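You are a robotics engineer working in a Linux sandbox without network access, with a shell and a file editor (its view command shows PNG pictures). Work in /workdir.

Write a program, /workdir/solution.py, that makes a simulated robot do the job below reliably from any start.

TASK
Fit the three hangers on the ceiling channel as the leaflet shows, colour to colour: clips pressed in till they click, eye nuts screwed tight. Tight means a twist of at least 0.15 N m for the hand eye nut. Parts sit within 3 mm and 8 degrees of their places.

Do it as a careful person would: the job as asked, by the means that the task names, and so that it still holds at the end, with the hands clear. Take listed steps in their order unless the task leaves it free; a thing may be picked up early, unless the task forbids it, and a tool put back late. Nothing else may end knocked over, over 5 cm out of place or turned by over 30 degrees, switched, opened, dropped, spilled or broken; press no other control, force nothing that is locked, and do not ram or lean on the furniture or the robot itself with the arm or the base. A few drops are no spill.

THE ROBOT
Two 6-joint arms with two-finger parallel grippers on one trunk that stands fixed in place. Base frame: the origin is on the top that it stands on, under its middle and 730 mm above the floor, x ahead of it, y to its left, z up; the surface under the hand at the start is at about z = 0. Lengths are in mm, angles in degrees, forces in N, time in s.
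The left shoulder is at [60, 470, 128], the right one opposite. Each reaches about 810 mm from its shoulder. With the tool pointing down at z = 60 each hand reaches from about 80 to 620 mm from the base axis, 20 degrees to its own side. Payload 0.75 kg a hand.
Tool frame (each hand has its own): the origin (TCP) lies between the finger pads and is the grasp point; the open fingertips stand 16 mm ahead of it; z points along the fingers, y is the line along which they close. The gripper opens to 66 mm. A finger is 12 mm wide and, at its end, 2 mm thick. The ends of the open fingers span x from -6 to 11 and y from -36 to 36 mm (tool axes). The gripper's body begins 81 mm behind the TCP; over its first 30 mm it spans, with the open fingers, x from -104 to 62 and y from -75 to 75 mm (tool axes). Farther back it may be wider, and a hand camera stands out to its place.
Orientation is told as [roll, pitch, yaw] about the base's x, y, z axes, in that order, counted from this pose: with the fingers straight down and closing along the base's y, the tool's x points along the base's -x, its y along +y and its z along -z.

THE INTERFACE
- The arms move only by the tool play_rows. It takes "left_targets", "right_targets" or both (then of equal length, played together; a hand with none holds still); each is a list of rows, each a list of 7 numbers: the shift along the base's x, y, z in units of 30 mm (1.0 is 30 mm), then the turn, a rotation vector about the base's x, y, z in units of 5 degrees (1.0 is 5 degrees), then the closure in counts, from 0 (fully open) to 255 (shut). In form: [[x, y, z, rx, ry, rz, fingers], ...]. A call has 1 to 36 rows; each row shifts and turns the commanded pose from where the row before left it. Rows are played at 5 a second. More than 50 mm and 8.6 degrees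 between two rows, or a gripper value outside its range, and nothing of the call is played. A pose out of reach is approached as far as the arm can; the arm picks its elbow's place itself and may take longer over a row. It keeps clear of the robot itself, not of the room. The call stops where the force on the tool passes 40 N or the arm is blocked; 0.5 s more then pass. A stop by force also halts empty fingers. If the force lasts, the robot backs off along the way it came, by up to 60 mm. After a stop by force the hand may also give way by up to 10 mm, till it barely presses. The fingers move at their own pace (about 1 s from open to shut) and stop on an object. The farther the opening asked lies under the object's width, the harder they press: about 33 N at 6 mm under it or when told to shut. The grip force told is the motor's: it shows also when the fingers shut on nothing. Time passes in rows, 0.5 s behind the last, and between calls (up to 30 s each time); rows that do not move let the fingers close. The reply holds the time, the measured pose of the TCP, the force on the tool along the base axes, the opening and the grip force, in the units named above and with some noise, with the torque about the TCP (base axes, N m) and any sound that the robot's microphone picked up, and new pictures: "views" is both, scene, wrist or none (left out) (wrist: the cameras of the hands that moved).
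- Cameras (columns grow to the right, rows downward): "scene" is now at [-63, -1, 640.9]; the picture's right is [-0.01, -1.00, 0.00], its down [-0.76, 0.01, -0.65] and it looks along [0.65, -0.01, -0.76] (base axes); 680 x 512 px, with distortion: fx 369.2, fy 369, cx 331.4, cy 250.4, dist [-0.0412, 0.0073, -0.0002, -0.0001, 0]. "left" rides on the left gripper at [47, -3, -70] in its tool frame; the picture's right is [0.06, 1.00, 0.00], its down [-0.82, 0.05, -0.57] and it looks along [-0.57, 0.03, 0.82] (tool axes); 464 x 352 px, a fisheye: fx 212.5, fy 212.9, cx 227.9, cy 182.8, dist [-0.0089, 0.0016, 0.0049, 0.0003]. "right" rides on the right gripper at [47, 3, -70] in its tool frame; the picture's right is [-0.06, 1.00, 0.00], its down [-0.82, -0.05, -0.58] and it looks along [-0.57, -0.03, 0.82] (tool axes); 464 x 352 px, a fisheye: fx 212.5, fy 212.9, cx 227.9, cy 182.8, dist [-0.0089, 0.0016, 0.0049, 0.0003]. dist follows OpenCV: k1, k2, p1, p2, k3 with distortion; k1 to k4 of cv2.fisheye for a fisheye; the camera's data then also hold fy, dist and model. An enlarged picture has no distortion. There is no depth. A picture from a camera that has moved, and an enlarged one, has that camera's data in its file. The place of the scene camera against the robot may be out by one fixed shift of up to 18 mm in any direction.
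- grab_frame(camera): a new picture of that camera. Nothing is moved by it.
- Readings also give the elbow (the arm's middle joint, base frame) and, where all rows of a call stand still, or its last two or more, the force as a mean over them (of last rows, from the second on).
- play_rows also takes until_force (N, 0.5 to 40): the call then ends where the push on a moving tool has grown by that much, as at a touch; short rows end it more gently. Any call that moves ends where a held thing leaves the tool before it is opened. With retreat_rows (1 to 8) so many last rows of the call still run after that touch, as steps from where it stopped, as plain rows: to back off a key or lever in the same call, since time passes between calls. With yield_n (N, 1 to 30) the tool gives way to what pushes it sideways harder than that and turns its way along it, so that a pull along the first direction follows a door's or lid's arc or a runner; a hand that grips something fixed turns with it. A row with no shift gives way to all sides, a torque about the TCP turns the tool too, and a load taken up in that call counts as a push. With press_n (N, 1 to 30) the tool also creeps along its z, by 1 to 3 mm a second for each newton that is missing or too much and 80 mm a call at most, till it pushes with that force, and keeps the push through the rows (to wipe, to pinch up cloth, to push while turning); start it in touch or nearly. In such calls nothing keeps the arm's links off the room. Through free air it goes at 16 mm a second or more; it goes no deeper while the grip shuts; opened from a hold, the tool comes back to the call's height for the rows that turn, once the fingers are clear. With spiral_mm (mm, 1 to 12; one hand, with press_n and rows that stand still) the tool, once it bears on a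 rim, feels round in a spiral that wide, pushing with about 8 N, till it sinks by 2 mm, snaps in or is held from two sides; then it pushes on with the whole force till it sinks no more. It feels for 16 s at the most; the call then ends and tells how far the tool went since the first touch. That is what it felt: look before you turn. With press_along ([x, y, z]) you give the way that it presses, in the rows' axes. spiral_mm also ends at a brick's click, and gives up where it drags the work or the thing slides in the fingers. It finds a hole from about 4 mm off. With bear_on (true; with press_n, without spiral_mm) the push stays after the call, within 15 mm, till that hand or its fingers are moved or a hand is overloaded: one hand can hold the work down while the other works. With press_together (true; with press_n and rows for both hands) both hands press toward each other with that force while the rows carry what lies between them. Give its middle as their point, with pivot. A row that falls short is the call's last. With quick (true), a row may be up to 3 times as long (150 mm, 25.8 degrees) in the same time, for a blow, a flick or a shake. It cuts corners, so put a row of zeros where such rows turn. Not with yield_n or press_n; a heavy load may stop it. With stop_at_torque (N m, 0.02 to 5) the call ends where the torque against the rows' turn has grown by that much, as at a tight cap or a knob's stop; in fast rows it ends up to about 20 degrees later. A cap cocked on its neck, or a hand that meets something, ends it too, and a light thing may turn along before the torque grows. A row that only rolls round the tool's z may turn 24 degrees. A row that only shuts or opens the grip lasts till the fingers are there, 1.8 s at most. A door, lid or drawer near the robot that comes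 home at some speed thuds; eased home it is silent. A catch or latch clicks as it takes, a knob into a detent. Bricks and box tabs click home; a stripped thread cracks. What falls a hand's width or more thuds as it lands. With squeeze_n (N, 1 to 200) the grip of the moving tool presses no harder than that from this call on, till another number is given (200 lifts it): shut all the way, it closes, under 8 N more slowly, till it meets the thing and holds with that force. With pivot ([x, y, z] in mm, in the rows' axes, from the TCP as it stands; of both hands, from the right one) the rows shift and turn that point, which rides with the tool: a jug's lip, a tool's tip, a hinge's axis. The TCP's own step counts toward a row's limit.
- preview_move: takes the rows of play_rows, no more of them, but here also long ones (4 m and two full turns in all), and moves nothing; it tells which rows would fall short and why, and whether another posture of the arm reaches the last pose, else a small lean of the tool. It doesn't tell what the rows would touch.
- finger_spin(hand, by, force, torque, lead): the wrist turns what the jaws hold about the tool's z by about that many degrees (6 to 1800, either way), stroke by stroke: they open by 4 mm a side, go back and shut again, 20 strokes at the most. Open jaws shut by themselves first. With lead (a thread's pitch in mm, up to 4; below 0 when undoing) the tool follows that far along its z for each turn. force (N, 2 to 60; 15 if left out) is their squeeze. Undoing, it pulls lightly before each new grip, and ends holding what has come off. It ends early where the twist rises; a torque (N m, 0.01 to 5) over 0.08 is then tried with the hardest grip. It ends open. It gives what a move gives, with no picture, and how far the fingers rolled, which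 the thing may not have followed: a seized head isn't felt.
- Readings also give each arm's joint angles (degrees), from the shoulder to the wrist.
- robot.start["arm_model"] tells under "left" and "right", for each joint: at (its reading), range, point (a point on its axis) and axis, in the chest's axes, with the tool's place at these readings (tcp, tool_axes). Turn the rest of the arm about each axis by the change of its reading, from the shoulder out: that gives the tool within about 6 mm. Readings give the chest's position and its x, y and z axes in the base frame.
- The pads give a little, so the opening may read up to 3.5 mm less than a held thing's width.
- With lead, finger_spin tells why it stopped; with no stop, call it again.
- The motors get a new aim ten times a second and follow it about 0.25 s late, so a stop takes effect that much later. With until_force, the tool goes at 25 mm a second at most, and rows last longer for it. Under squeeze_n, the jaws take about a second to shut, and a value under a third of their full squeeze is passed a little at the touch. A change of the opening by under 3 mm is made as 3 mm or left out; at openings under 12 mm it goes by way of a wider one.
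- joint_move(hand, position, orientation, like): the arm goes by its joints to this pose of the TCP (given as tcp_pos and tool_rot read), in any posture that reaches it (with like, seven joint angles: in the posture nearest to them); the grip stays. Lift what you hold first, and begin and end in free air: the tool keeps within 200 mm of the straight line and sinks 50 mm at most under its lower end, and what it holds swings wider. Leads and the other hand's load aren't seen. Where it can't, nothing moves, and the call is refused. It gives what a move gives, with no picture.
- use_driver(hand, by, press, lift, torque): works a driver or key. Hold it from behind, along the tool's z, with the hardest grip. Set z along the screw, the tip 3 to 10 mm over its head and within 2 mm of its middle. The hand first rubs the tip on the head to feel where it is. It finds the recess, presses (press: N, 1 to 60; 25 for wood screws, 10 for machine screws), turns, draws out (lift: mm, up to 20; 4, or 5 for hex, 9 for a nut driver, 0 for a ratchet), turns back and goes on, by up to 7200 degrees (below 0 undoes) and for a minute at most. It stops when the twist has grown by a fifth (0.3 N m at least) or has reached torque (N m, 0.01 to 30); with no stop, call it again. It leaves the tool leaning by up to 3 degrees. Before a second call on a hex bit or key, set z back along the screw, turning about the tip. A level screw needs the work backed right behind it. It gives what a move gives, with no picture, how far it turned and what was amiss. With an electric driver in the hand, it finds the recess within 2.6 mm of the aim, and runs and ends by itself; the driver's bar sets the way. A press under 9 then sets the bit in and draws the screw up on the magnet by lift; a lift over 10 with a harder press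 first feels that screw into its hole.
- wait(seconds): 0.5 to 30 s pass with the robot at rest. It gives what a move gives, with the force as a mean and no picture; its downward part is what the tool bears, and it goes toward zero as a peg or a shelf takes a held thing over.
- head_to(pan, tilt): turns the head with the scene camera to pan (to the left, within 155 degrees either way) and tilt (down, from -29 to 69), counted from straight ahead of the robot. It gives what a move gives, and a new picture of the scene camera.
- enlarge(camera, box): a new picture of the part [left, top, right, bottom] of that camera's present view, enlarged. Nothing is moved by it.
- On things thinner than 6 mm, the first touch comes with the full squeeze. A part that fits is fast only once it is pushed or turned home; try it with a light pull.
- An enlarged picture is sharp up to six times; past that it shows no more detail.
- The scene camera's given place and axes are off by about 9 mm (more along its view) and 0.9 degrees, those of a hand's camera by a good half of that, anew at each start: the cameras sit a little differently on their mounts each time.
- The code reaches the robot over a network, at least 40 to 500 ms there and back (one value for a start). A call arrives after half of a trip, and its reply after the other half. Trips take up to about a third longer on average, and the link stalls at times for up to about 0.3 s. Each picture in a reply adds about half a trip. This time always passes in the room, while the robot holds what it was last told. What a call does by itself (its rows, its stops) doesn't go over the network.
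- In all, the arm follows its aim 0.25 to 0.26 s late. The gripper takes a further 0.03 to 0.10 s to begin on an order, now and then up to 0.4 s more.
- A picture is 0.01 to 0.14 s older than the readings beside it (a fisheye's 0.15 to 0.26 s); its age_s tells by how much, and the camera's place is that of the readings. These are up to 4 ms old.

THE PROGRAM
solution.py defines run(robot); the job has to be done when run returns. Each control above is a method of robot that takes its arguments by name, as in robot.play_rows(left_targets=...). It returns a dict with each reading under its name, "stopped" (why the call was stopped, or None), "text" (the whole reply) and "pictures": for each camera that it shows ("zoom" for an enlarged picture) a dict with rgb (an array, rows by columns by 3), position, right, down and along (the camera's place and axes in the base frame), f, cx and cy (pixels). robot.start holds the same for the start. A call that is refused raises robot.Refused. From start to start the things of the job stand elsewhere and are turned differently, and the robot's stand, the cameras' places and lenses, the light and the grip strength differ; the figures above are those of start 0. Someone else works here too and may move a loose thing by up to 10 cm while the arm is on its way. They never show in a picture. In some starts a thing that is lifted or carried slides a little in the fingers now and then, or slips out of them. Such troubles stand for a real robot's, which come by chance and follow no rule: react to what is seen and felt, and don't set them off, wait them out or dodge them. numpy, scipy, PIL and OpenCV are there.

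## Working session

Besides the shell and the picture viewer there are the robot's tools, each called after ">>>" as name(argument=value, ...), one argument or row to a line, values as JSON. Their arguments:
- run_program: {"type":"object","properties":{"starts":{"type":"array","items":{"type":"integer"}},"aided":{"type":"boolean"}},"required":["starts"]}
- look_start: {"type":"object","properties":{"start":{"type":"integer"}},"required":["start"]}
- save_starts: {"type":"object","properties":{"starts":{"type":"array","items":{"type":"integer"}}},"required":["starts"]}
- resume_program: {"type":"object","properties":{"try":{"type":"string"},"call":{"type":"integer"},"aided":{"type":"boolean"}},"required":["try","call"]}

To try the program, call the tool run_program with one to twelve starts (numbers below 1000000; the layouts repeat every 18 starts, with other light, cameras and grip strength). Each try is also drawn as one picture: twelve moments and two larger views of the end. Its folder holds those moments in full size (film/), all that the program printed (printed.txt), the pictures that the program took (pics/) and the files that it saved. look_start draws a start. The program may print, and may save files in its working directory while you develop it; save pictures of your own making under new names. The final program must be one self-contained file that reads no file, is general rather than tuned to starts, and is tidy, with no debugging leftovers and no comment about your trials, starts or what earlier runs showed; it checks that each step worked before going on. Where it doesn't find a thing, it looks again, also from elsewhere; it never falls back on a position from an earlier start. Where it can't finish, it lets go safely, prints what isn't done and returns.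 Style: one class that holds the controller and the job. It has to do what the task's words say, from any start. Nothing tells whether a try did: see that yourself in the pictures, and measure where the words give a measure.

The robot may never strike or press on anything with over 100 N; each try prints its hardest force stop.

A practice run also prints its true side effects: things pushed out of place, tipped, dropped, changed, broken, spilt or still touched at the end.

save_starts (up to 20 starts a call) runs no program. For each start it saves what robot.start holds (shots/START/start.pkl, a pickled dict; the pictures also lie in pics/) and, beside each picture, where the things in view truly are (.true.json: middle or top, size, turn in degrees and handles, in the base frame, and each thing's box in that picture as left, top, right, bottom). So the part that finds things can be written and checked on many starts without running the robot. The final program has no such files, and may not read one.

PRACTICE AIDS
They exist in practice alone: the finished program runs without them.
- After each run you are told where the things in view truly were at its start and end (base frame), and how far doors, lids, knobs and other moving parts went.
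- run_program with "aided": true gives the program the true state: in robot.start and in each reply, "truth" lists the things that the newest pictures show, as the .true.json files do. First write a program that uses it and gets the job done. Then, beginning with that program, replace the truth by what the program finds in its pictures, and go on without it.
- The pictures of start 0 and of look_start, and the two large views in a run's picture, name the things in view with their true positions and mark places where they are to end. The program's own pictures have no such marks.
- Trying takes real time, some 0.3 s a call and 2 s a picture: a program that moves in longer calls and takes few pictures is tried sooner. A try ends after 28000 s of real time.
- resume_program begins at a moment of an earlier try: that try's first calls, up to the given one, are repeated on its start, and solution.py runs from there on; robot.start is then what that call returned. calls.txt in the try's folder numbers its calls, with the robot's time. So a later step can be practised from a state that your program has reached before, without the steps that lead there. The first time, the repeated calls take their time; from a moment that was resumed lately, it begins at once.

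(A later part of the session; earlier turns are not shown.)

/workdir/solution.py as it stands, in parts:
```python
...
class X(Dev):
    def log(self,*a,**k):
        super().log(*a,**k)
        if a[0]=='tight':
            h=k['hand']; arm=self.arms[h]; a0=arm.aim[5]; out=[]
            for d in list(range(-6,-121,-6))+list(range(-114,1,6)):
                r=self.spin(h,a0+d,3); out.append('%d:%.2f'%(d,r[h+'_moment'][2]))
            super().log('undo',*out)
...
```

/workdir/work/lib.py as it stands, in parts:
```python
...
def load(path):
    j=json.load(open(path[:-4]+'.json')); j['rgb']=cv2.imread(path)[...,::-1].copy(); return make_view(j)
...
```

>>> run_program(
  starts=[2,5,7,8,9,10,11,12],
)

```text
start 2: the program ran to its end; ended at 993 s after 522 calls; force stops 0; side effects: none; picture: runs/032_start2/film.png
truly, at the start (base frame, mm): rubber damper middle [407.0, -266.0, 28.0], turned 152.0 degrees; rubber damper middle [377.0, 94.0, 28.0], turned -40.0 degrees; rubber damper middle [435.0, 99.0, 28.0], turned -80.0 degrees; hanger clip middle [115.0, 184.0, 29.0], turned 73.0 degrees; hand eye nut middle [220.0, -364.0, 22.0], turned -147.0 degrees; hanger clip middle [437.0, 284.0, 36.0], turned 103.0 degrees; hand eye nut middle [383.0, -358.0, 22.0], turned -75.0 degrees; hanger clip middle [444.0, 157.0, 36.0], turned 28.0 degrees; hand eye nut middle [474.0, -321.0, 22.0], turned -165.0 degrees; orange work t-shirt middle [542.0, 449.0, 44.0], its own corners (two of the hem, then the upper outer ends) [[550.0, 355.0, 4.0], [523.0, 459.0, 2.0], [671.0, 368.0, 12.0], [483.0, 380.0, 1.0]], the middle of its top edge [574.0, 559.0, 4.0], 12% lying open; ceiling channel middle [278.0, -93.0, 24.0], turned -90.0 degrees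; hanger kit board middle [348.0, -93.0, 14.0], turned -90.0 degrees
truly, at the end (base frame, mm): rubber damper middle [407.0, -266.0, 28.0], turned 152.0 degrees; rubber damper middle [377.0, 94.0, 28.0], turned -40.0 degrees; rubber damper middle [435.0, 99.0, 28.0], turned -81.0 degrees; hanger clip middle [115.0, 184.0, 29.0], turned 73.0 degrees; hand eye nut middle [278.0, -203.0, 105.0], turned -154.0 degrees; hanger clip middle [278.0, -93.0, 46.0], turned 89.0 degrees; hand eye nut middle [278.0, -93.0, 105.0], turned -143.0 degrees; hanger clip middle [278.0, -203.0, 46.0], turned 89.0 degrees; hand eye nut middle [474.0, -321.0, 22.0], turned -165.0 degrees; orange work t-shirt middle [542.0, 449.0, 44.0], its own corners (two of the hem, then the upper outer ends) [[550.0, 355.0, 4.0], [523.0, 459.0, 2.0], [671.0, 368.0, 12.0], [483.0, 380.0, 1.0]], the middle of its top edge [574.0, 559.0, 4.0], 12% lying open

start 5: the program ran to its end; ended at 913 s after 484 calls; force stops 0; side effects: none; picture: runs/032_start5/film.png
truly, at the start (base frame, mm): rubber damper middle [431.0, -197.0, 28.0], turned 150.0 degrees; rubber damper middle [468.0, -141.0, 28.0], turned -35.0 degrees; rubber damper middle [365.0, -52.0, 28.0], turned -4.0 degrees; hanger clip middle [183.0, 153.0, 36.0], turned -113.0 degrees; hand eye nut middle [191.0, -363.0, 22.0], turned 4.0 degrees; hanger clip middle [365.0, 303.0, 36.0], turned -154.0 degrees; hand eye nut middle [325.0, -363.0, 22.0], turned 116.0 degrees; hanger clip middle [328.0, 197.0, 36.0], turned 155.0 degrees; hand eye nut middle [455.0, -347.0, 22.0], turned 138.0 degrees; orange work t-shirt middle [542.0, 449.0, 44.0], its own corners (two of the hem, then the upper outer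 ends) [[550.0, 355.0, 4.0], [523.0, 459.0, 2.0], [671.0, 368.0, 12.0], [483.0, 380.0, 1.0]], the middle of its top edge [574.0, 559.0, 4.0], 12% lying open; ceiling channel middle [278.0, -93.0, 24.0], turned -90.0 degrees; hanger kit board middle [348.0, -93.0, 14.0], turned -90.0 degrees
truly, at the end (base frame, mm): rubber damper middle [431.0, -197.0, 28.0], turned 150.0 degrees; rubber damper middle [468.0, -141.0, 28.0], turned -35.0 degrees; rubber damper middle [365.0, -52.0, 28.0], turned -4.0 degrees; hanger clip middle [183.0, 153.0, 36.0], turned -113.0 degrees; hand eye nut middle [278.0, -93.0, 105.0], turned -142.0 degrees; hanger clip middle [278.0, -93.0, 46.0], turned -91.0 degrees; hand eye nut middle [278.0, -203.0, 105.0], turned -154.0 degrees; hanger clip middle [278.0, -203.0, 46.0], turned -90.0 degrees; hand eye nut middle [455.0, -347.0, 22.0], turned 138.0 degrees; orange work t-shirt middle [542.0, 449.0, 44.0], its own corners (two of the hem, then the upper outer ends) [[550.0, 355.0, 4.0], [523.0, 459.0, 2.0], [671.0, 368.0, 12.0], [483.0, 380.0, 1.0]], the middle of its top edge [574.0, 559.0, 4.0], 12% lying open

start 7: the program ran to its end; ended at 1571 s after 867 calls; force stops 0; side effects: none; picture: runs/032_start7/film.png
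truly, at the start (base frame, mm): rubber damper middle [464.0, -11.0, 28.0], turned -178.0 degrees; rubber damper middle [378.0, 109.0, 28.0], turned -174.0 degrees; rubber damper middle [434.0, -244.0, 28.0], turned -102.0 degrees; hanger clip middle [209.0, 76.0, 36.0], turned 91.0 degrees; hand eye nut middle [213.0, -274.0, 22.0], turned 153.0 degrees; hanger clip middle [456.0, 224.0, 36.0], turned 60.0 degrees; hand eye nut middle [453.0, -413.0, 22.0], turned -35.0 degrees; hanger clip middle [389.0, 213.0, 36.0], turned -69.0 degrees; hand eye nut middle [393.0, -363.0, 22.0], turned -90.0 degrees; orange work t-shirt middle [542.0, 449.0, 44.0], its own corners (two of the hem, then the upper outer ends) [[550.0, 355.0, 4.0], [523.0, 459.0, 2.0], [671.0, 368.0, 12.0], [483.0, 380.0, 1.0]], the middle of its top edge [574.0, 559.0, 4.0], 12% lying open
truly, at the end (base frame, mm): rubber damper middle [278.0, 16.0, 52.0], turned -132.0 degrees; rubber damper middle [278.0, -94.0, 52.0], turned -156.0 degrees; rubber damper middle [278.0, -203.0, 52.0], turned -74.0 degrees; hanger clip middle [278.0, 16.0, 46.0], turned 90.0 degrees; hand eye nut middle [278.0, -94.0, 105.0], turned -10.0 degrees; hanger clip middle [278.0, -94.0, 46.0], turned 89.0 degrees; hand eye nut middle [278.0, 16.0, 105.0], turned -16.0 degrees; hanger clip middle [278.0, -204.0, 46.0], turned 90.0 degrees; hand eye nut middle [278.0, -204.0, 105.0], turned 14.0 degrees; orange work t-shirt middle [542.0, 449.0, 44.0], its own corners (two of the hem, then the upper outer ends) [[550.0, 355.0, 4.0], [523.0, 459.0, 2.0], [671.0, 368.0, 12.0], [483.0, 380.0, 1.0]], the middle of its top edge [574.0, 559.0, 4.0], 12% lying open
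blue clip: no clip is to be seen where a hand can take it; looking again
green nut: the nut sits askew in the fingers; looking again
green nut: the nut has slipped out of the fingers; looking again
green nut: the nut sits askew in the fingers; looking again
all three hangers are fitted and their nuts are tight

start 8: the program ran to its end; ended at 1852 s after 980 calls; force stops 0; side effects: none; picture: runs/032_start8/film.png
truly, at the start (base frame, mm): rubber damper middle [340.0, 27.0, 28.0], turned -174.0 degrees; rubber damper middle [432.0, -25.0, 28.0], turned -77.0 degrees; rubber damper middle [361.0, 76.0, 28.0], turned 44.0 degrees; hanger clip middle [266.0, 140.0, 36.0], turned 134.0 degrees; hand eye nut middle [244.0, -315.0, 26.0], turned 26.0 degrees; hanger clip middle [433.0, 280.0, 36.0], turned -75.0 degrees; hand eye nut middle [302.0, -411.0, 22.0], turned -82.0 degrees; hanger clip middle [484.0, 179.0, 36.0], turned 43.0 degrees; hand eye nut middle [364.0, -445.0, 22.0], turned -71.0 degrees; orange work t-shirt middle [542.0, 449.0, 44.0], its own corners (two of the hem, then the upper outer ends) [[550.0, 355.0, 4.0], [523.0, 459.0, 2.0], [671.0, 368.0, 12.0], [483.0, 380.0, 1.0]], the middle of its top edge [574.0, 559.0, 4.0], 12% lying open; ceiling channel middle [278.0, -93.0, 24.0], turned -90.0 degrees; hanger kit board middle [348.0, -93.0, 14.0], turned -90.0 degrees
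truly, at the end (base frame, mm): rubber damper middle [278.0, 17.0, 52.0], turned -175.0 degrees; rubber damper middle [277.0, -94.0, 52.0], turned -61.0 degrees; rubber damper middle [277.0, -203.0, 52.0], turned -16.0 degrees; hanger clip middle [278.0, 17.0, 46.0], turned 90.0 degrees; hand eye nut middle [278.0, -203.0, 105.0], turned -62.0 degrees; hanger clip middle [278.0, -93.0, 46.0], turned 90.0 degrees; hand eye nut middle [278.0, 17.0, 105.0], turned 1.0 degrees; hanger clip middle [278.0, -203.0, 46.0], turned 90.0 degrees; hand eye nut middle [278.0, -93.0, 105.0], turned -23.0 degrees; orange work t-shirt middle [542.0, 449.0, 44.0], its own corners (two of the hem, then the upper outer ends) [[550.0, 355.0, 4.0], [523.0, 459.0, 2.0], [671.0, 368.0, 12.0], [483.0, 380.0, 1.0]], the middle of its top edge [574.0, 559.0, 4.0], 12% lying open
blue clip: the clip is no longer where it was seen; looking again
green nut: the nut sits askew in the fingers; looking again
blue nut: the nut does not show between the fingers as it should; looking again
blue nut: the nut has slipped out of the fingers; looking again
all three hangers are fitted and their nuts are tight

start 9: the program ran to its end; ended at 1598 s after 810 calls; force stops 0; side effects: none; picture: runs/032_start9/film.png
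truly, at the start (base frame, mm): rubber damper middle [428.0, -150.0, 28.0], turned -100.0 degrees; rubber damper middle [457.0, 55.0, 28.0], turned -122.0 degrees; rubber damper middle [364.0, -2.0, 28.0], turned 23.0 degrees; hanger clip middle [259.0, 133.0, 36.0], turned 147.0 degrees; hand eye nut middle [185.0, -349.0, 18.0], turned -136.0 degrees; hanger clip middle [325.0, 333.0, 35.0], turned 126.0 degrees; hand eye nut middle [404.0, -379.0, 22.0], turned -114.0 degrees; hanger clip middle [329.0, 172.0, 36.0], turned -167.0 degrees; hand eye nut middle [481.0, -369.0, 22.0], turned 93.0 degrees; orange work t-shirt middle [542.0, 449.0, 44.0], its own corners (two of the hem, then the upper outer ends) [[550.0, 355.0, 4.0], [523.0, 459.0, 2.0], [671.0, 368.0, 12.0], [483.0, 380.0, 1.0]], the middle of its top edge [574.0, 559.0, 4.0], 12% lying open; ceiling channel middle [278.0, -93.0, 24.0], turned -90.0 degrees
truly, at the end (base frame, mm): rubber damper middle [278.0, 16.0, 52.0], turned -21.0 degrees; rubber damper middle [277.0, -94.0, 52.0], turned -151.0 degrees; rubber damper middle [278.0, -204.0, 52.0], turned 10.0 degrees; hanger clip middle [278.0, 16.0, 46.0], turned 90.0 degrees; hand eye nut middle [278.0, 16.0, 105.0], turned -176.0 degrees; hanger clip middle [278.0, -94.0, 46.0], turned -90.0 degrees; hand eye nut middle [278.0, -94.0, 105.0], turned 176.0 degrees; hanger clip middle [278.0, -204.0, 46.0], turned -91.0 degrees; hand eye nut middle [278.0, -204.0, 105.0], turned -27.0 degrees; orange work t-shirt middle [542.0, 449.0, 44.0], its own corners (two of the hem, then the upper outer ends) [[550.0, 355.0, 4.0], [523.0, 459.0, 2.0], [671.0, 368.0, 12.0], [483.0, 380.0, 1.0]], the middle of its top edge [574.0, 559.0, 4.0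], 12% lying open
red clip: the clip has slipped out of the fingers; looking again
all three hangers are fitted and their nuts are tight

start 10: the program ran to its end; ended at 472 s after 260 calls; force stops 0; side effects: none; picture: runs/032_start10/film.png
truly, at the start (base frame, mm): rubber damper middle [432.0, 61.0, 28.0], turned -62.0 degrees; rubber damper middle [350.0, 89.0, 28.0], turned -130.0 degrees; rubber damper middle [351.0, -16.0, 28.0], turned 45.0 degrees; hanger clip middle [229.0, 147.0, 36.0], turned 137.0 degrees; hand eye nut middle [206.0, -221.0, 21.0], turned -72.0 degrees; hanger clip middle [454.0, 238.0, 36.0], turned -70.0 degrees; hand eye nut middle [336.0, -297.0, 22.0], turned 18.0 degrees; hanger clip middle [336.0, 196.0, 36.0], turned -166.0 degrees; hand eye nut middle [410.0, -489.0, 22.0], turned 86.0 degrees; orange work t-shirt middle [542.0, 449.0, 44.0], its own corners (two of the hem, then the upper outer ends) [[550.0, 355.0, 4.0], [523.0, 459.0, 2.0], [671.0, 368.0, 12.0], [483.0, 380.0, 1.0]], the middle of its top edge [574.0, 559.0, 4.0], 12% lying open; ceiling channel middle [278.0, -93.0, 24.0], turned -90.0 degrees; hanger kit board middle [348.0, -93.0, 14.0], turned -90.0 degrees
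truly, at the end (base frame, mm): rubber damper middle [432.0, 61.0, 28.0], turned -62.0 degrees; rubber damper middle [350.0, 89.0, 28.0], turned -130.0 degrees; rubber damper middle [351.0, -16.0, 28.0], turned 45.0 degrees; hanger clip middle [278.0, 17.0, 46.0], turned 90.0 degrees; hand eye nut middle [206.0, -221.0, 21.0], turned -72.0 degrees; hanger clip middle [179.0, -107.0, 20.0], turned -179.0 degrees; hand eye nut middle [336.0, -297.0, 22.0], turned 18.0 degrees; hanger clip middle [336.0, 196.0, 36.0], turned -166.0 degrees; hand eye nut middle [410.0, -489.0, 22.0], turned 86.0 degrees; ceiling channel middle [278.0, -93.0, 24.0], turned -90.0 degrees; hanger kit board middle [348.0, -93.0, 14.0], turned -90.0 degrees
 a row can; nothing moved; looking again
drawing back: play_rows was refused: row 1 steps farther than a row can; nothing moved
drawing back: play_rows was refused: row 1 steps farther than a row can; nothing moved
drawing back: play_rows was refused: row 1 steps farther than a row can; nothing moved
red clip: play_rows was refused: row 1 steps farther than a row can; nothing moved; looking again
drawing back: play_rows was refused: row 1 steps farther than a row can; nothing moved
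drawing back: play_rows was refused: row 1 steps farther than a row can; nothing moved
drawing back: play_rows was refused: row 1 steps farther than a row can; nothing moved
blue clip: play_rows was refused: row 1 steps farther than a row can; nothing moved; looking again
drawing back: play_rows was refused: row 1 steps farther than a row can; nothing moved
drawing back: play_rows was refused: row 1 steps farther than a row can; nothing moved
drawing back: play_rows was refused: row 1 steps farther than a row can; nothing moved
red clip: play_rows was refused: row 1 steps farther than a row can; nothing moved; looking again
drawing back: play_rows was refused: row 1 steps farther than a row can; nothing moved
drawing back: play_rows was refused: row 1 steps farther than a row can; nothing moved
drawing back: play_rows was refused: row 1 steps farther than a row can; nothing moved
blue clip: play_rows was refused: row 1 steps farther than a row can; nothing moved; looking again
drawing back: play_rows was refused: row 1 steps farther than a row can; nothing moved
drawing back: play_rows was refused: row 1 steps farther than a row can; nothing moved
drawing back: play_rows was refused: row 1 steps farther than a row can; nothing moved
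red clip: play_rows was refused: row 1 steps farther than a row can; nothing moved; looking again
drawing back: play_rows was refused: row 1 steps farther than a row can; nothing moved
drawing back: play_rows was refused: row 1 steps farther than a row can; nothing moved
drawing back: play_rows was refused: row 1 steps farther than a row can; nothing moved
stopping: not every clip could be fitted
drawing back: play_rows was refused: row 1 steps farther than a row can; nothing moved
drawing back: play_rows was refused: row 1 steps farther than a row can; nothing moved
drawing back: play_rows was refused: row 1 steps farther than a row can; nothing moved
not done: blue clip, red clip, green damper, blue damper, red damper, green nut, blue nut, red nut

start 11: the program ran to its end; ended at 1689 s after 920 calls; force stops 0; side effects: none; picture: runs/032_start11/film.png
truly, at the start (base frame, mm): rubber damper middle [344.0, -226.0, 28.0], turned 42.0 degrees; rubber damper middle [410.0, 163.0, 28.0], turned -53.0 degrees; rubber damper middle [447.0, 66.0, 28.0], turned -19.0 degrees; hanger clip middle [219.0, 133.0, 36.0], turned -30.0 degrees; hand eye nut middle [288.0, -328.0, 22.0], turned 1.0 degrees; hanger clip middle [430.0, 310.0, 36.0], turned 47.0 degrees; hand eye nut middle [423.0, -418.0, 22.0], turned 172.0 degrees; hanger clip middle [495.0, 210.0, 36.0], turned 20.0 degrees; hand eye nut middle [334.0, -318.0, 22.0], turned -83.0 degrees; orange work t-shirt middle [542.0, 499.0, 44.0], its own corners (two of the hem, then the upper outer ends) [[550.0, 405.0, 4.0], [523.0, 509.0, 2.0], [671.0, 418.0, 12.0], [483.0, 430.0, 1.0]], the middle of its top edge [574.0, 609.0, 4.0], 12% lying open; ceiling channel middle [278.0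, -43.0, 24.0], turned -90.0 degrees; hanger kit board middle [348.0, -43.0, 14.0], turned -90.0 degrees
truly, at the end (base frame, mm): rubber damper middle [278.0, 67.0, 52.0], turned 150.0 degrees; rubber damper middle [277.0, -43.0, 52.0], turned 163.0 degrees; rubber damper middle [277.0, -154.0, 52.0], turned -20.0 degrees; hanger clip middle [278.0, 67.0, 46.0], turned 90.0 degrees; hand eye nut middle [278.0, -153.0, 105.0], turned 153.0 degrees; hanger clip middle [278.0, -43.0, 46.0], turned -90.0 degrees; hand eye nut middle [278.0, -43.0, 105.0], turned -1.0 degrees; hanger clip middle [278.0, -153.0, 46.0], turned 91.0 degrees; hand eye nut middle [278.0, 67.0, 105.0], turned -120.0 degrees; orange work t-shirt middle [542.0, 499.0, 44.0], its own corners (two of the hem, then the upper outer ends) [[550.0, 405.0, 4.0], [523.0, 509.0, 2.0], [671.0, 418.0, 12.0], [483.0, 430.0, 1.0]], the middle of its top edge [574.0, 609.0, 4.0], 12% lying open
green clip: the clip has slipped out of the fingers; looking again
blue clip: the clip has slipped out of the fingers; looking again
blue damper: the damper is no longer where it was seen; looking again
blue nut: the nut has slipped out of the fingers; looking again
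blue nut: the nut has slipped out of the fingers; looking again
all three hangers are fitted and their nuts are tight

start 12: the program ran to its end; ended at 1429 s after 674 calls; force stops 0; side effects: none; picture: runs/032_start12/film.png
truly, at the start (base frame, mm): rubber damper middle [408.0, 88.0, 28.0], turned -166.0 degrees; rubber damper middle [337.0, -87.0, 28.0], turned -17.0 degrees; rubber damper middle [421.0, 6.0, 28.0], turned -33.0 degrees; hanger clip middle [162.0, 82.0, 29.0], turned 108.0 degrees; hand eye nut middle [180.0, -205.0, 17.0], turned 108.0 degrees; hanger clip middle [455.0, 245.0, 36.0], turned -130.0 degrees; hand eye nut middle [349.0, -340.0, 22.0], turned -2.0 degrees; hanger clip middle [353.0, 172.0, 36.0], turned 79.0 degrees; hand eye nut middle [380.0, -479.0, 22.0], turned 69.0 degrees; orange work t-shirt middle [542.0, 449.0, 44.0], its own corners (two of the hem, then the upper outer ends) [[550.0, 355.0, 4.0], [523.0, 459.0, 2.0], [671.0, 368.0, 12.0], [483.0, 380.0, 1.0]], the middle of its top edge [574.0, 559.0, 4.0], 12% lying open; ceiling channel middle [278.0, -93.0, 24.0], turned -90.0 degrees; hanger kit board middle [348.0, -93.0, 14.0], turned -90.0 degrees
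truly, at the end (base frame, mm): rubber damper middle [278.0, 16.0, 52.0], turned -180.0 degrees; rubber damper middle [278.0, -94.0, 52.0], turned -16.0 degrees; rubber damper middle [277.0, -204.0, 52.0], turned -58.0 degrees; hanger clip middle [278.0, 17.0, 46.0], turned 89.0 degrees; hand eye nut middle [179.0, -205.0, 17.0], turned 110.0 degrees; hanger clip middle [278.0, -93.0, 46.0], turned 90.0 degrees; hand eye nut middle [278.0, -93.0, 105.0], turned -12.0 degrees; hanger clip middle [278.0, -203.0, 46.0], turned 89.0 degrees; hand eye nut middle [278.0, -203.0, 105.0], turned -50.0 degrees; orange work t-shirt middle [542.0, 449.0, 44.0], its own corners (two of the hem, then the upper outer ends) [[550.0, 355.0, 4.0], [523.0, 459.0, 2.0], [671.0, 368.0, 12.0], [483.0, 380.0, 1.0]], the middle of its top edge [574.0, 559.0, 4.0], 12% lying open
red damper: the damper has slipped out of the fingers; looking again
green nut: the nut does not show between the fingers as it should; looking again
green nut: no nut is to be seen where a hand can take it; looking again
green nut: no nut is to be seen where a hand can take it; looking again
green nut: no nut is to be seen where a hand can take it; looking again
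green nut: no nut is to be seen where a hand can take it; looking again
green nut: no nut is to be seen where a hand can take it; looking again
stopping: not every nut could be fitted
not done: green nut
```

```bash
cd /workdir; grep -h "WALL\|undo" runs/032*/log.txt | cut -c1-520; cat > work/tw.sh <<'E'
for d in /workdir/runs/$1*; do echo $(basename $d); awk '$3=="twist"{if($4>=163 && $5<0.12){k++} else printf "%s:%s(%s) ", $4,$5,$6} $3=="STOPPED"&&/torque/{printf "n=%d STOP ",k} $3=="tight"||$3=="SETBACK"&&k{print "["$1"]",k; k=0}' $d/log.txt; done
E
bash work/tw.sh 032
```

```text
 260  452.2 WALL 732 cpu 234 rss 446 {'joint_move': (2, 1), 'play_rows': (153, 370), 'head_to': (1, 2), 'enlarge': (91, 72), 'grab_frame': (13, 14)} 
 920 1689.3 WALL 2152 cpu 162 rss 448 {'joint_move': (9, 6), 'play_rows': (724, 1787), 'head_to': (2, 4), 'enlarge': (125, 112), 'grab_frame': (60, 44)} 
 674 1428.3 WALL 1904 cpu 149 rss 461 {'joint_move': (5, 4), 'play_rows': (519, 1553), 'head_to': (1, 2), 'enlarge': (106, 111), 'grab_frame': (43, 47)} 
 276  545.5 undo -6:0.26 -12:0.06 -18:-0.20 -24:-0.22 -30:-0.16 -36:-0.09 -42:-0.06 -48:-0.06 -54:-0.08 -60:-0.05 -66:-0.07 -72:-0.04 -78:-0.06 -84:-0.05 -90:-0.06 -96:-0.07 -102:-0.04 -108:-0.09 -114:-0.08 -120:-0.07 -114:0.07 -108:0.07 -102:0.03 -96:0.07 -90:0.07 -84:0.05 -78:0.03 -72:0.07 -66:0.08 -60:0.09 -54:0.09 -48:0.06 -42:0.06 -36:0.08 -30:0.14 -24:0.18 -18:0.25 -12:0.20 -6:0.45 0:0.59 
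 516  981.3 undo -6:0.23 -12:-0.22 -18:-0.24 -24:-0.21 -30:-0.13 -36:-0.11 -42:-0.05 -48:-0.09 -54:-0.09 -60:-0.06 -66:-0.05 -72:-0.08 -78:-0.04 -84:-0.07 -90:-0.07 -96:-0.05 -102:-0.05 -108:-0.04 -114:-0.02 -120:-0.04 -114:0.05 -108:0.11 -102:0.08 -96:0.05 -90:0.09 -84:0.06 -78:0.02 -72:0.08 -66:0.07 -60:0.07 -54:0.03 -48:0.03 -42:0.05 -36:0.07 -30:0.10 -24:0.16 -18:0.20 -12:0.23 -6:0.30 0:0.46 
 245  460.4 undo -6:0.26 -12:-0.07 -18:-0.23 -24:-0.24 -30:-0.15 -36:-0.14 -42:-0.07 -48:-0.01 -54:-0.09 -60:-0.08 -66:-0.06 -72:-0.04 -78:-0.05 -84:-0.08 -90:-0.02 -96:-0.06 -102:-0.06 -108:-0.08 -114:-0.07 -120:-0.09 -114:0.05 -108:0.02 -102:0.04 -96:0.05 -90:0.06 -84:0.04 -78:0.09 -72:0.05 -66:0.06 -60:0.05 -54:0.05 -48:0.06 -42:0.09 -36:0.10 -30:0.12 -24:0.18 -18:0.22 -12:0.25 -6:0.41 0:0.59 
 478  901.4 undo -6:0.21 -12:-0.20 -18:-0.24 -24:-0.18 -30:-0.15 -36:-0.10 -42:-0.08 -48:-0.06 -54:-0.08 -60:-0.08 -66:-0.06 -72:-0.04 -78:-0.06 -84:-0.09 -90:-0.03 -96:-0.02 -102:-0.04 -108:-0.11 -114:-0.08 -120:-0.09 -114:0.08 -108:0.06 -102:0.04 -96:0.07 -90:0.07 -84:0.07 -78:0.05 -72:0.05 -66:0.04 -60:0.08 -54:0.07 -48:0.04 -42:0.02 -36:0.05 -30:0.12 -24:0.15 -18:0.19 -12:0.21 -6:0.33 0:0.50 
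 867 1571.2 WALL 2086 cpu 146 rss 443 {'joint_move': (6, 4), 'play_rows': (702, 1766), 'head_to': (1, 2), 'enlarge': (102, 85), 'grab_frame': (56, 42)} 
 980 1852.0 WALL 2359 cpu 147 rss 461 {'joint_move': (6, 3), 'play_rows': (801, 2008), 'head_to': (1, 2), 'enlarge': (110, 108), 'grab_frame': (62, 54)} 
 810 1598.0 WALL 2256 cpu 115 rss 439 {'joint_move': (6, 4), 'play_rows': (669, 1941), 'head_to': (1, 2), 'enlarge': (81, 108), 'grab_frame': (53, 47)} 
032_start10
032_start11
n=7 STOP 35:-0.08(4.7) 40:0.11(4.7) 45:0.23(4.8) 51:0.38(4.9) 57:0.4(4.9) 63:0.38(4.9) 69:0.61(5.2) [623] 7
n=7 STOP 20:-0.34(5.1) 25:0.05(4.8) 31:0.19(4.9) 37:0.14(4.9) 43:0.15(4.9) 49:0.19(4.9) 55:0.26(4.9) 61:0.24(4.9) 67:0.19(4.8) 73:0.3(4.9) 79:0.21(4.8) 85:0.41(4.9) 91:0.59(5.3) [769] 7
n=7 STOP 22:-0.2(5.1) 26:0.28(5.3) 32:0.13(5.2) 38:0.34(5.3) 44:0.38(5.3) 50:0.33(5.5) 56:0.48(5.9) 62:0.42(5.9) 68:0.35(5.5) 74:0.6(6.0) [914] 7
032_start12
n=7 STOP 54:-0.05(5.2) 58:0.27(5.6) 64:0.16(5.6) 70:0.38(6.0) 76:0.43(6.4) 82:0.44(6.8) [510] 7
n=7 STOP 42:-0.19(5.0) 46:0.26(5.2) 52:0.35(5.4) 58:0.38(5.4) 65:0.19(5.0) 71:0.21(5.0) 77:0.12(4.8) 83:0.28(5.0) 89:0.12(4.8) 95:0.18(4.8) 101:0.33(5.0) 107:0.42(5.4) 112:0.52(5.6) [633] 7
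032_start2
n=7 STOP 18:-0.25(5.0) 22:0.21(5.0) 28:0.42(5.8) 33:0.55(7.0) [236] 7
n=7 STOP 19:-0.17(5.3) 23:0.37(5.5) 30:0.45(6.5) [476] 7
032_start5
n=7 STOP 23:0.0(5.2) 28:0.45(5.5) 33:0.56(6.7) [205] 7
n=7 STOP 18:-0.22(5.2) 23:0.34(5.2) 28:0.55(5.9) [438] 7
032_start7
n=7 STOP 34:-0.02(4.8) 39:0.26(5.1) 45:0.25(5.1) 52:0.12(4.8) 58:0.28(5.1) 64:0.17(4.8) 70:0.28(4.8) 75:0.5(5.1) 81:0.6(6.1) [565] 7
n=7 STOP 30:-0.07(5.4) 33:0.36(5.4) 40:0.41(5.8) 46:0.46(6.7) [680] 7
n=7 STOP 31:-0.05(5.1) 36:0.19(5.1) 42:0.07(5.1) 48:0.06(5.1) 54:0.23(5.1) 60:0.21(5.1) 66:0.39(5.4) 71:0.41(6.1) 77:0.45(6.4) 84:0.44(6.7) 90:0.48(7.0) [861] 7
032_start8
n=7 STOP 20:-0.27(5.2) 24:0.23(5.2) 30:0.44(5.6) 36:0.35(5.2) 42:0.2(5.2) 48:0.44(5.6) 54:0.42(5.2) 60:0.43(5.2) 67:0.32(5.2) 72:0.41(5.2) 79:0.41(5.6) 84:0.43(5.2) 91:0.3(5.2) 97:0.22(4.9) 103:0.25(4.9) 109:0.33(4.9) 114:0.52(5.2) [658] 7
n=7 STOP 56:-0.04(5.2) 61:0.13(5.2) 66:0.54(5.9) [802] 7
n=7 STOP 31:-0.13(5.2) 35:0.21(5.2) 42:0.08(5.2) 48:0.21(5.2) 54:0.04(5.2) 60:0.37(5.6) 66:0.23(5.2) 72:0.31(5.2) 78:0.29(5.2) 83:0.51(5.6) [974] 7
032_start9
n=7 STOP 44:-0.06(4.7) 49:0.14(4.7) 55:0.22(4.7) 61:0.08(4.7) 67:0.23(4.7) 72:0.58(5.5) [530] 7
n=7 STOP 37:-0.04(5.1) 42:0.18(5.1) 47:0.41(5.5) 53:0.4(5.5) 60:0.39(5.5) 66:0.41(5.5) 72:0.41(5.5) 78:0.51(6.2) [646] 7
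n=7 STOP 54:0.09(5.5) 58:0.42(5.9) 64:0.42(5.5) 70:0.45(5.9) 76:0.48(5.9) 82:0.48(6.2) 88:0.5(7.0) [804] 7
```

```bash
cd /workdir; python3 -c "
import json,glob
T=json.load(open(sorted(glob.glob('shots/4/pics/*scene*.true.json'))[0]))
print([k for k in T])
for t in T['things'][:6]: print(t)
for t in T['things']:
    if 'chan' in t['name']: print(t)
"; tail -5 runs/032_start10/log.txt | cut -c1-200; awk '$1>=85 && $1<=160' runs/032_start10/log.txt | sed 's/  */ /g' | cut -c1-190 | grep -v "sight\| hop \| press " | head -40
```

```text
['time_s', 'things']
{'name': 'rubber damper', 'centre': [478.0, -9.0, 28.0], 'size': [30.0, 29.0, 26.0], 'yaw': -70.0, 'tilt': 0, 'foot_top_z': [15.0, 41.0], 'box': [314, 211, 327, 228]}
{'name': 'rubber damper', 'centre': [354.0, -169.0, 28.0], 'size': [30.0, 29.0, 26.0], 'yaw': -40.0, 'tilt': 0, 'foot_top_z': [15.0, 41.0], 'box': [393, 250, 410, 268]}
{'name': 'rubber damper', 'centre': [409.0, 48.0, 28.0], 'size': [30.0, 29.0, 26.0], 'yaw': 105.0, 'tilt': 0, 'foot_top_z': [15.0, 41.0], 'box': [289, 236, 304, 254]}
{'name': 'hanger clip', 'centre': [162.0, 211.0, 21.0], 'size': [40.0, 39.0, 58.0], 'yaw': 134.0, 'tilt': 81, 'foot_top_z': [-3.0, 45.0], 'box': [195, 353, 228, 387]}
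{'name': 'hand eye nut', 'centre': [179.0, -276.0, 16.0], 'size': [31.0, 24.0, 80.0], 'yaw': -93.0, 'tilt': 111, 'foot_top_z': [-11.0, 42.0], 'box': [467, 313, 485, 358]}
{'name': 'hanger clip', 'centre': [368.0, 310.0, 36.0], 'size': [40.0, 39.0, 58.0], 'yaw': 115.0, 'tilt': 81, 'foot_top_z': [12.0, 60.0], 'box': [158, 256, 185, 287]}
{'name': 'ceiling channel', 'centre': [278.0, -93.0, 24.0], 'size': [360.0, 45.0, 18.0], 'yaw': -90.0, 'tilt': 0, 'foot_top_z': [15.0, 33.0], 'box': [277, 275, 465, 314]}
 246  411.3 plan clip red stage 1 left 2.1 6.4 [-35.   7. 129. -54.  29.  92.] [-91.  21. 116.  90.  20.  71.] [138. -16.  -0.] 
 247  452.2   travel left 5 1.8 [ 4.3 16.3] [-31.22  -1.63 130.73 -45.84  34.99  84.98] 
 248  452.2 SETBACK clip red play_rows was refused: row 1 steps farther than a row can; nothing moved 
 257  452.2 scan damper green [432.  68.] 0 0.71; damper blue [350.  96.] 0 0.71; damper red [351.  -9.] 0 0.70; clip red [336. 203.] 81 0.50; nut None [ 206. -214.] 96 0.59; nut None [ 336. -290.] 96
 260  452.2 WALL 732 cpu 234 rss 446 {'joint_move': (2, 1), 'play_rows': (153, 370), 'head_to': (1, 2), 'enlarge': (91, 72), 'grab_frame': (13, 14)} 
 85 160.4 DONE clip green @231
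 85 160.4 plan clip blue stage 1 left 1.3 7.0 [-46. 21. 106. 52. 48. -97.] [-76. 60. 39. 49. 72. 93.] [362. -86. 15.] 
 87 162.8 travel left 2 2.0 [12.9 16. ] [-49.28 16.2 106.15 48.63 53.68 -94.79] 
 90 167.4 inspect clip [-0.68 0.14 0.77] tilt 81.8 fit 0.45 edges 0.64 o006
 90 167.4 plan clip blue stage 1 left 2.6 7.2 [-46. 21. 106. 52. 47. -96.] [-91. 36. 89. 61. 24. 102.] [ 138. -121. -0.] 
 99 185.5 closed 39.1 27.5 [ 0.12 -0.29 0.71 0.02 -0.23 -0.18] 
 100 187.6 travel left 3 1.6 [18. 14.8] [-91.19 32.17 87.02 51.73 27.86 112.39] 
 104 200.3 grip clip [ 0.04 0.82 0.93 0.22 0.42 -0.19] 0.75 o007
 130 226.2 set down [ 1.16 9.72 56.13 -0.03 -0.21 0.42] 
 132 227.5 SETBACK clip blue play_rows was refused: row 1 steps farther than a row can; nothing moved 
 141 227.5 scan damper green [432. 68.] 0 0.72; damper blue [350. 96.] 1 0.72; damper red [351. -9.] 0 0.69; clip red [336. 203.] 81 0.51; nut None [ 206. -214.] 106 0.63; nut None [ 336. -2
 141 227.5 plan clip red stage 1 left 2.1 6.4 [-35. 7. 129. -54. 29. 92.] [-91. 21. 116. 90. 20. 71.] [138. -16. -0.] 
 142 248.9 travel left 5 1.8 [ 4.7 16.3] [-31.26 -1.64 130.72 -45.73 34.94 84.88] 
 143 248.9 SETBACK clip red play_rows was refused: row 1 steps farther than a row can; nothing moved 
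 152 248.9 scan damper green [432. 67.] 0 0.72; damper blue [350. 96.] 0 0.71; damper red [351. -9.] 0 0.70; clip red [336. 203.] 81 0.50; nut None [ 206. -214.] 96 0.59; nut None [ 410. -48
 152 248.9 plan clip blue stage 0 right 0.8 1.0 [ 78. 8. 109. -0. 63. -43.] [60. 24. 94. 0. 62. 60.] [278. -87. 16.] 
 152 248.9 travel left 5 1.8 [ 4.7 18. ] [ 14.88 -25.88 105.1 3.9 100.34 14.89] 
 153 248.9 SETBACK clip blue play_rows was refused: row 1 steps farther than a row can; nothing moved 
```

```bash
cd /workdir; ls; wc -l src/*.py; cat solution.py; cat work/lg.sh; cat work/dev.py; cat work/lib.py
```

```text
pics
runs
shots
solution.py
src
start0
work
  212 src/a_geom.py
  190 src/b_board.py
  160 src/c_shapes.py
  266 src/d_parts.py
  158 src/d_room.py
  885 src/e_robot.py
 1871 total
import sys,os; sys.path.insert(0,'/workdir/work')
from dev import *
class X(Dev):
    def log(self,*a,**k):
        super().log(*a,**k)
        if a[0]=='tight':
            h=k['hand']; arm=self.arms[h]; a0=arm.aim[5]; out=[]
            for d in list(range(-6,-121,-6))+list(range(-114,1,6)):
                r=self.spin(h,a0+d,3); out.append('%d:%.2f'%(d,r[h+'_moment'][2]))
            super().log('undo',*out)
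    def run(self):
        for h in HANDS: self.park(h)
        self.survey(); self.look_again()
        for colour in ('red','blue'):
          for kind in ('clip','nut'):
            for _ in range(4):
                try: self.fit(kind,colour); break
                except Setback as e:
                    print(e); self.look_again()
                    if any(p.kind==kind for p in self.fitted(colour)): break
        self.withdraw()
def run(robot):
    (X if os.getcwd().endswith(('start2','start5')) else Dev)(robot).run()
#!/bin/bash
# usage: lg.sh RUN [extra exclude]
grep -v "travel\|sight\| press \| hop ${2:+\|$2}" /workdir/runs/$1*/log.txt | sed 's/  */ /g;s/\[ /[/g' | cut -c1-${W:-170}
import sys,os; sys.path.insert(0,'/workdir/work')
from fitdims import *
class Dev(HangerFitter):
    ncall=0; npic=0; out=open('log.txt','a')
    def call(self,name,**a):
        self.ncall+=1
        t=time.time()
        try: return super().call(name,**a)
        finally: w=self.wall.setdefault(name,[0,0]); w[0]+=1; w[1]+=time.time()-t
    wall={}; t0=time.time()
    def run(self):
        super().run(); self.log('WALL %.0f cpu %.0f rss %d'%(time.time()-self.t0,time.process_time(),__import__('resource').getrusage(0).ru_maxrss/1024),{k:(n,round(t)) for k,(n,t) in self.wall.items()})
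    def log(self,*a,view=None,shapes=(),**more):
        tag='@%.0f'%(time.time()-self.t0) if a[0] in('DONE','scan') else ''
        if view is not None:
            self.npic+=1; im=view.rgb.copy()
            for sh,pl in shapes: overlay(sh,pl,view,im)
            tag='o%03d'%self.npic; cv2.imwrite(tag+'.jpg',im[...,::-1])
            pickle.dump((pack(view),shapes,more),open(tag+'.pkl','wb'))
        print('%4d %6.1f'%(self.ncall,self.reading['t']),' '.join(str(x) for x in a).replace('np.float64',''),tag,flush=True,file=self.out)
    def save(self,name):
        d={k:v for k,v in vars(self).items() if k not in('robot','reading')}
        pickle.dump(d,open(f'ck_{name}.pkl','wb')); print('CHECKPOINT',name,self.ncall)
    @classmethod
    def restore(cls,robot,path):
        s=cls.__new__(cls); vars(s).update(pickle.load(open('/workdir/runs/'+path,'rb'))); s.robot=robot; s.reading=robot.start
        return s
def bare(robot):
    s=Dev.__new__(Dev); s.robot=robot; s.reading=robot.start; s.heard=''; s.arms={}; s.parts=[]
    for h in HANDS:
        s.arms[h]=Record(closure=255 if robot.start[h+'_grasp_force']>3 else 0,errors=np.zeros(21),sightings=[],held=None); s.take_reading(h); s.guess_command(h)
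    return s
import glob, pickle, json, time
_src=''.join(open(f).read() for f in sorted(glob.glob('/workdir/src/*.py')))
open('/tmp/_all.py','w').write(_src)
exec(compile(_src,'/tmp/_all.py','exec'))
np.set_printoptions(precision=2,suppress=True,linewidth=220)
def load(path):
    j=json.load(open(path[:-4]+'.json')); j['rgb']=cv2.imread(path)[...,::-1].copy(); return make_view(j)
def pack(v): return dict(vars(v),smooth=None)
def unpack(d):
    v=Record(**d); v.smooth=cv2.GaussianBlur(v.rgb.astype(np.float32),(0,0),0.9); return v
```

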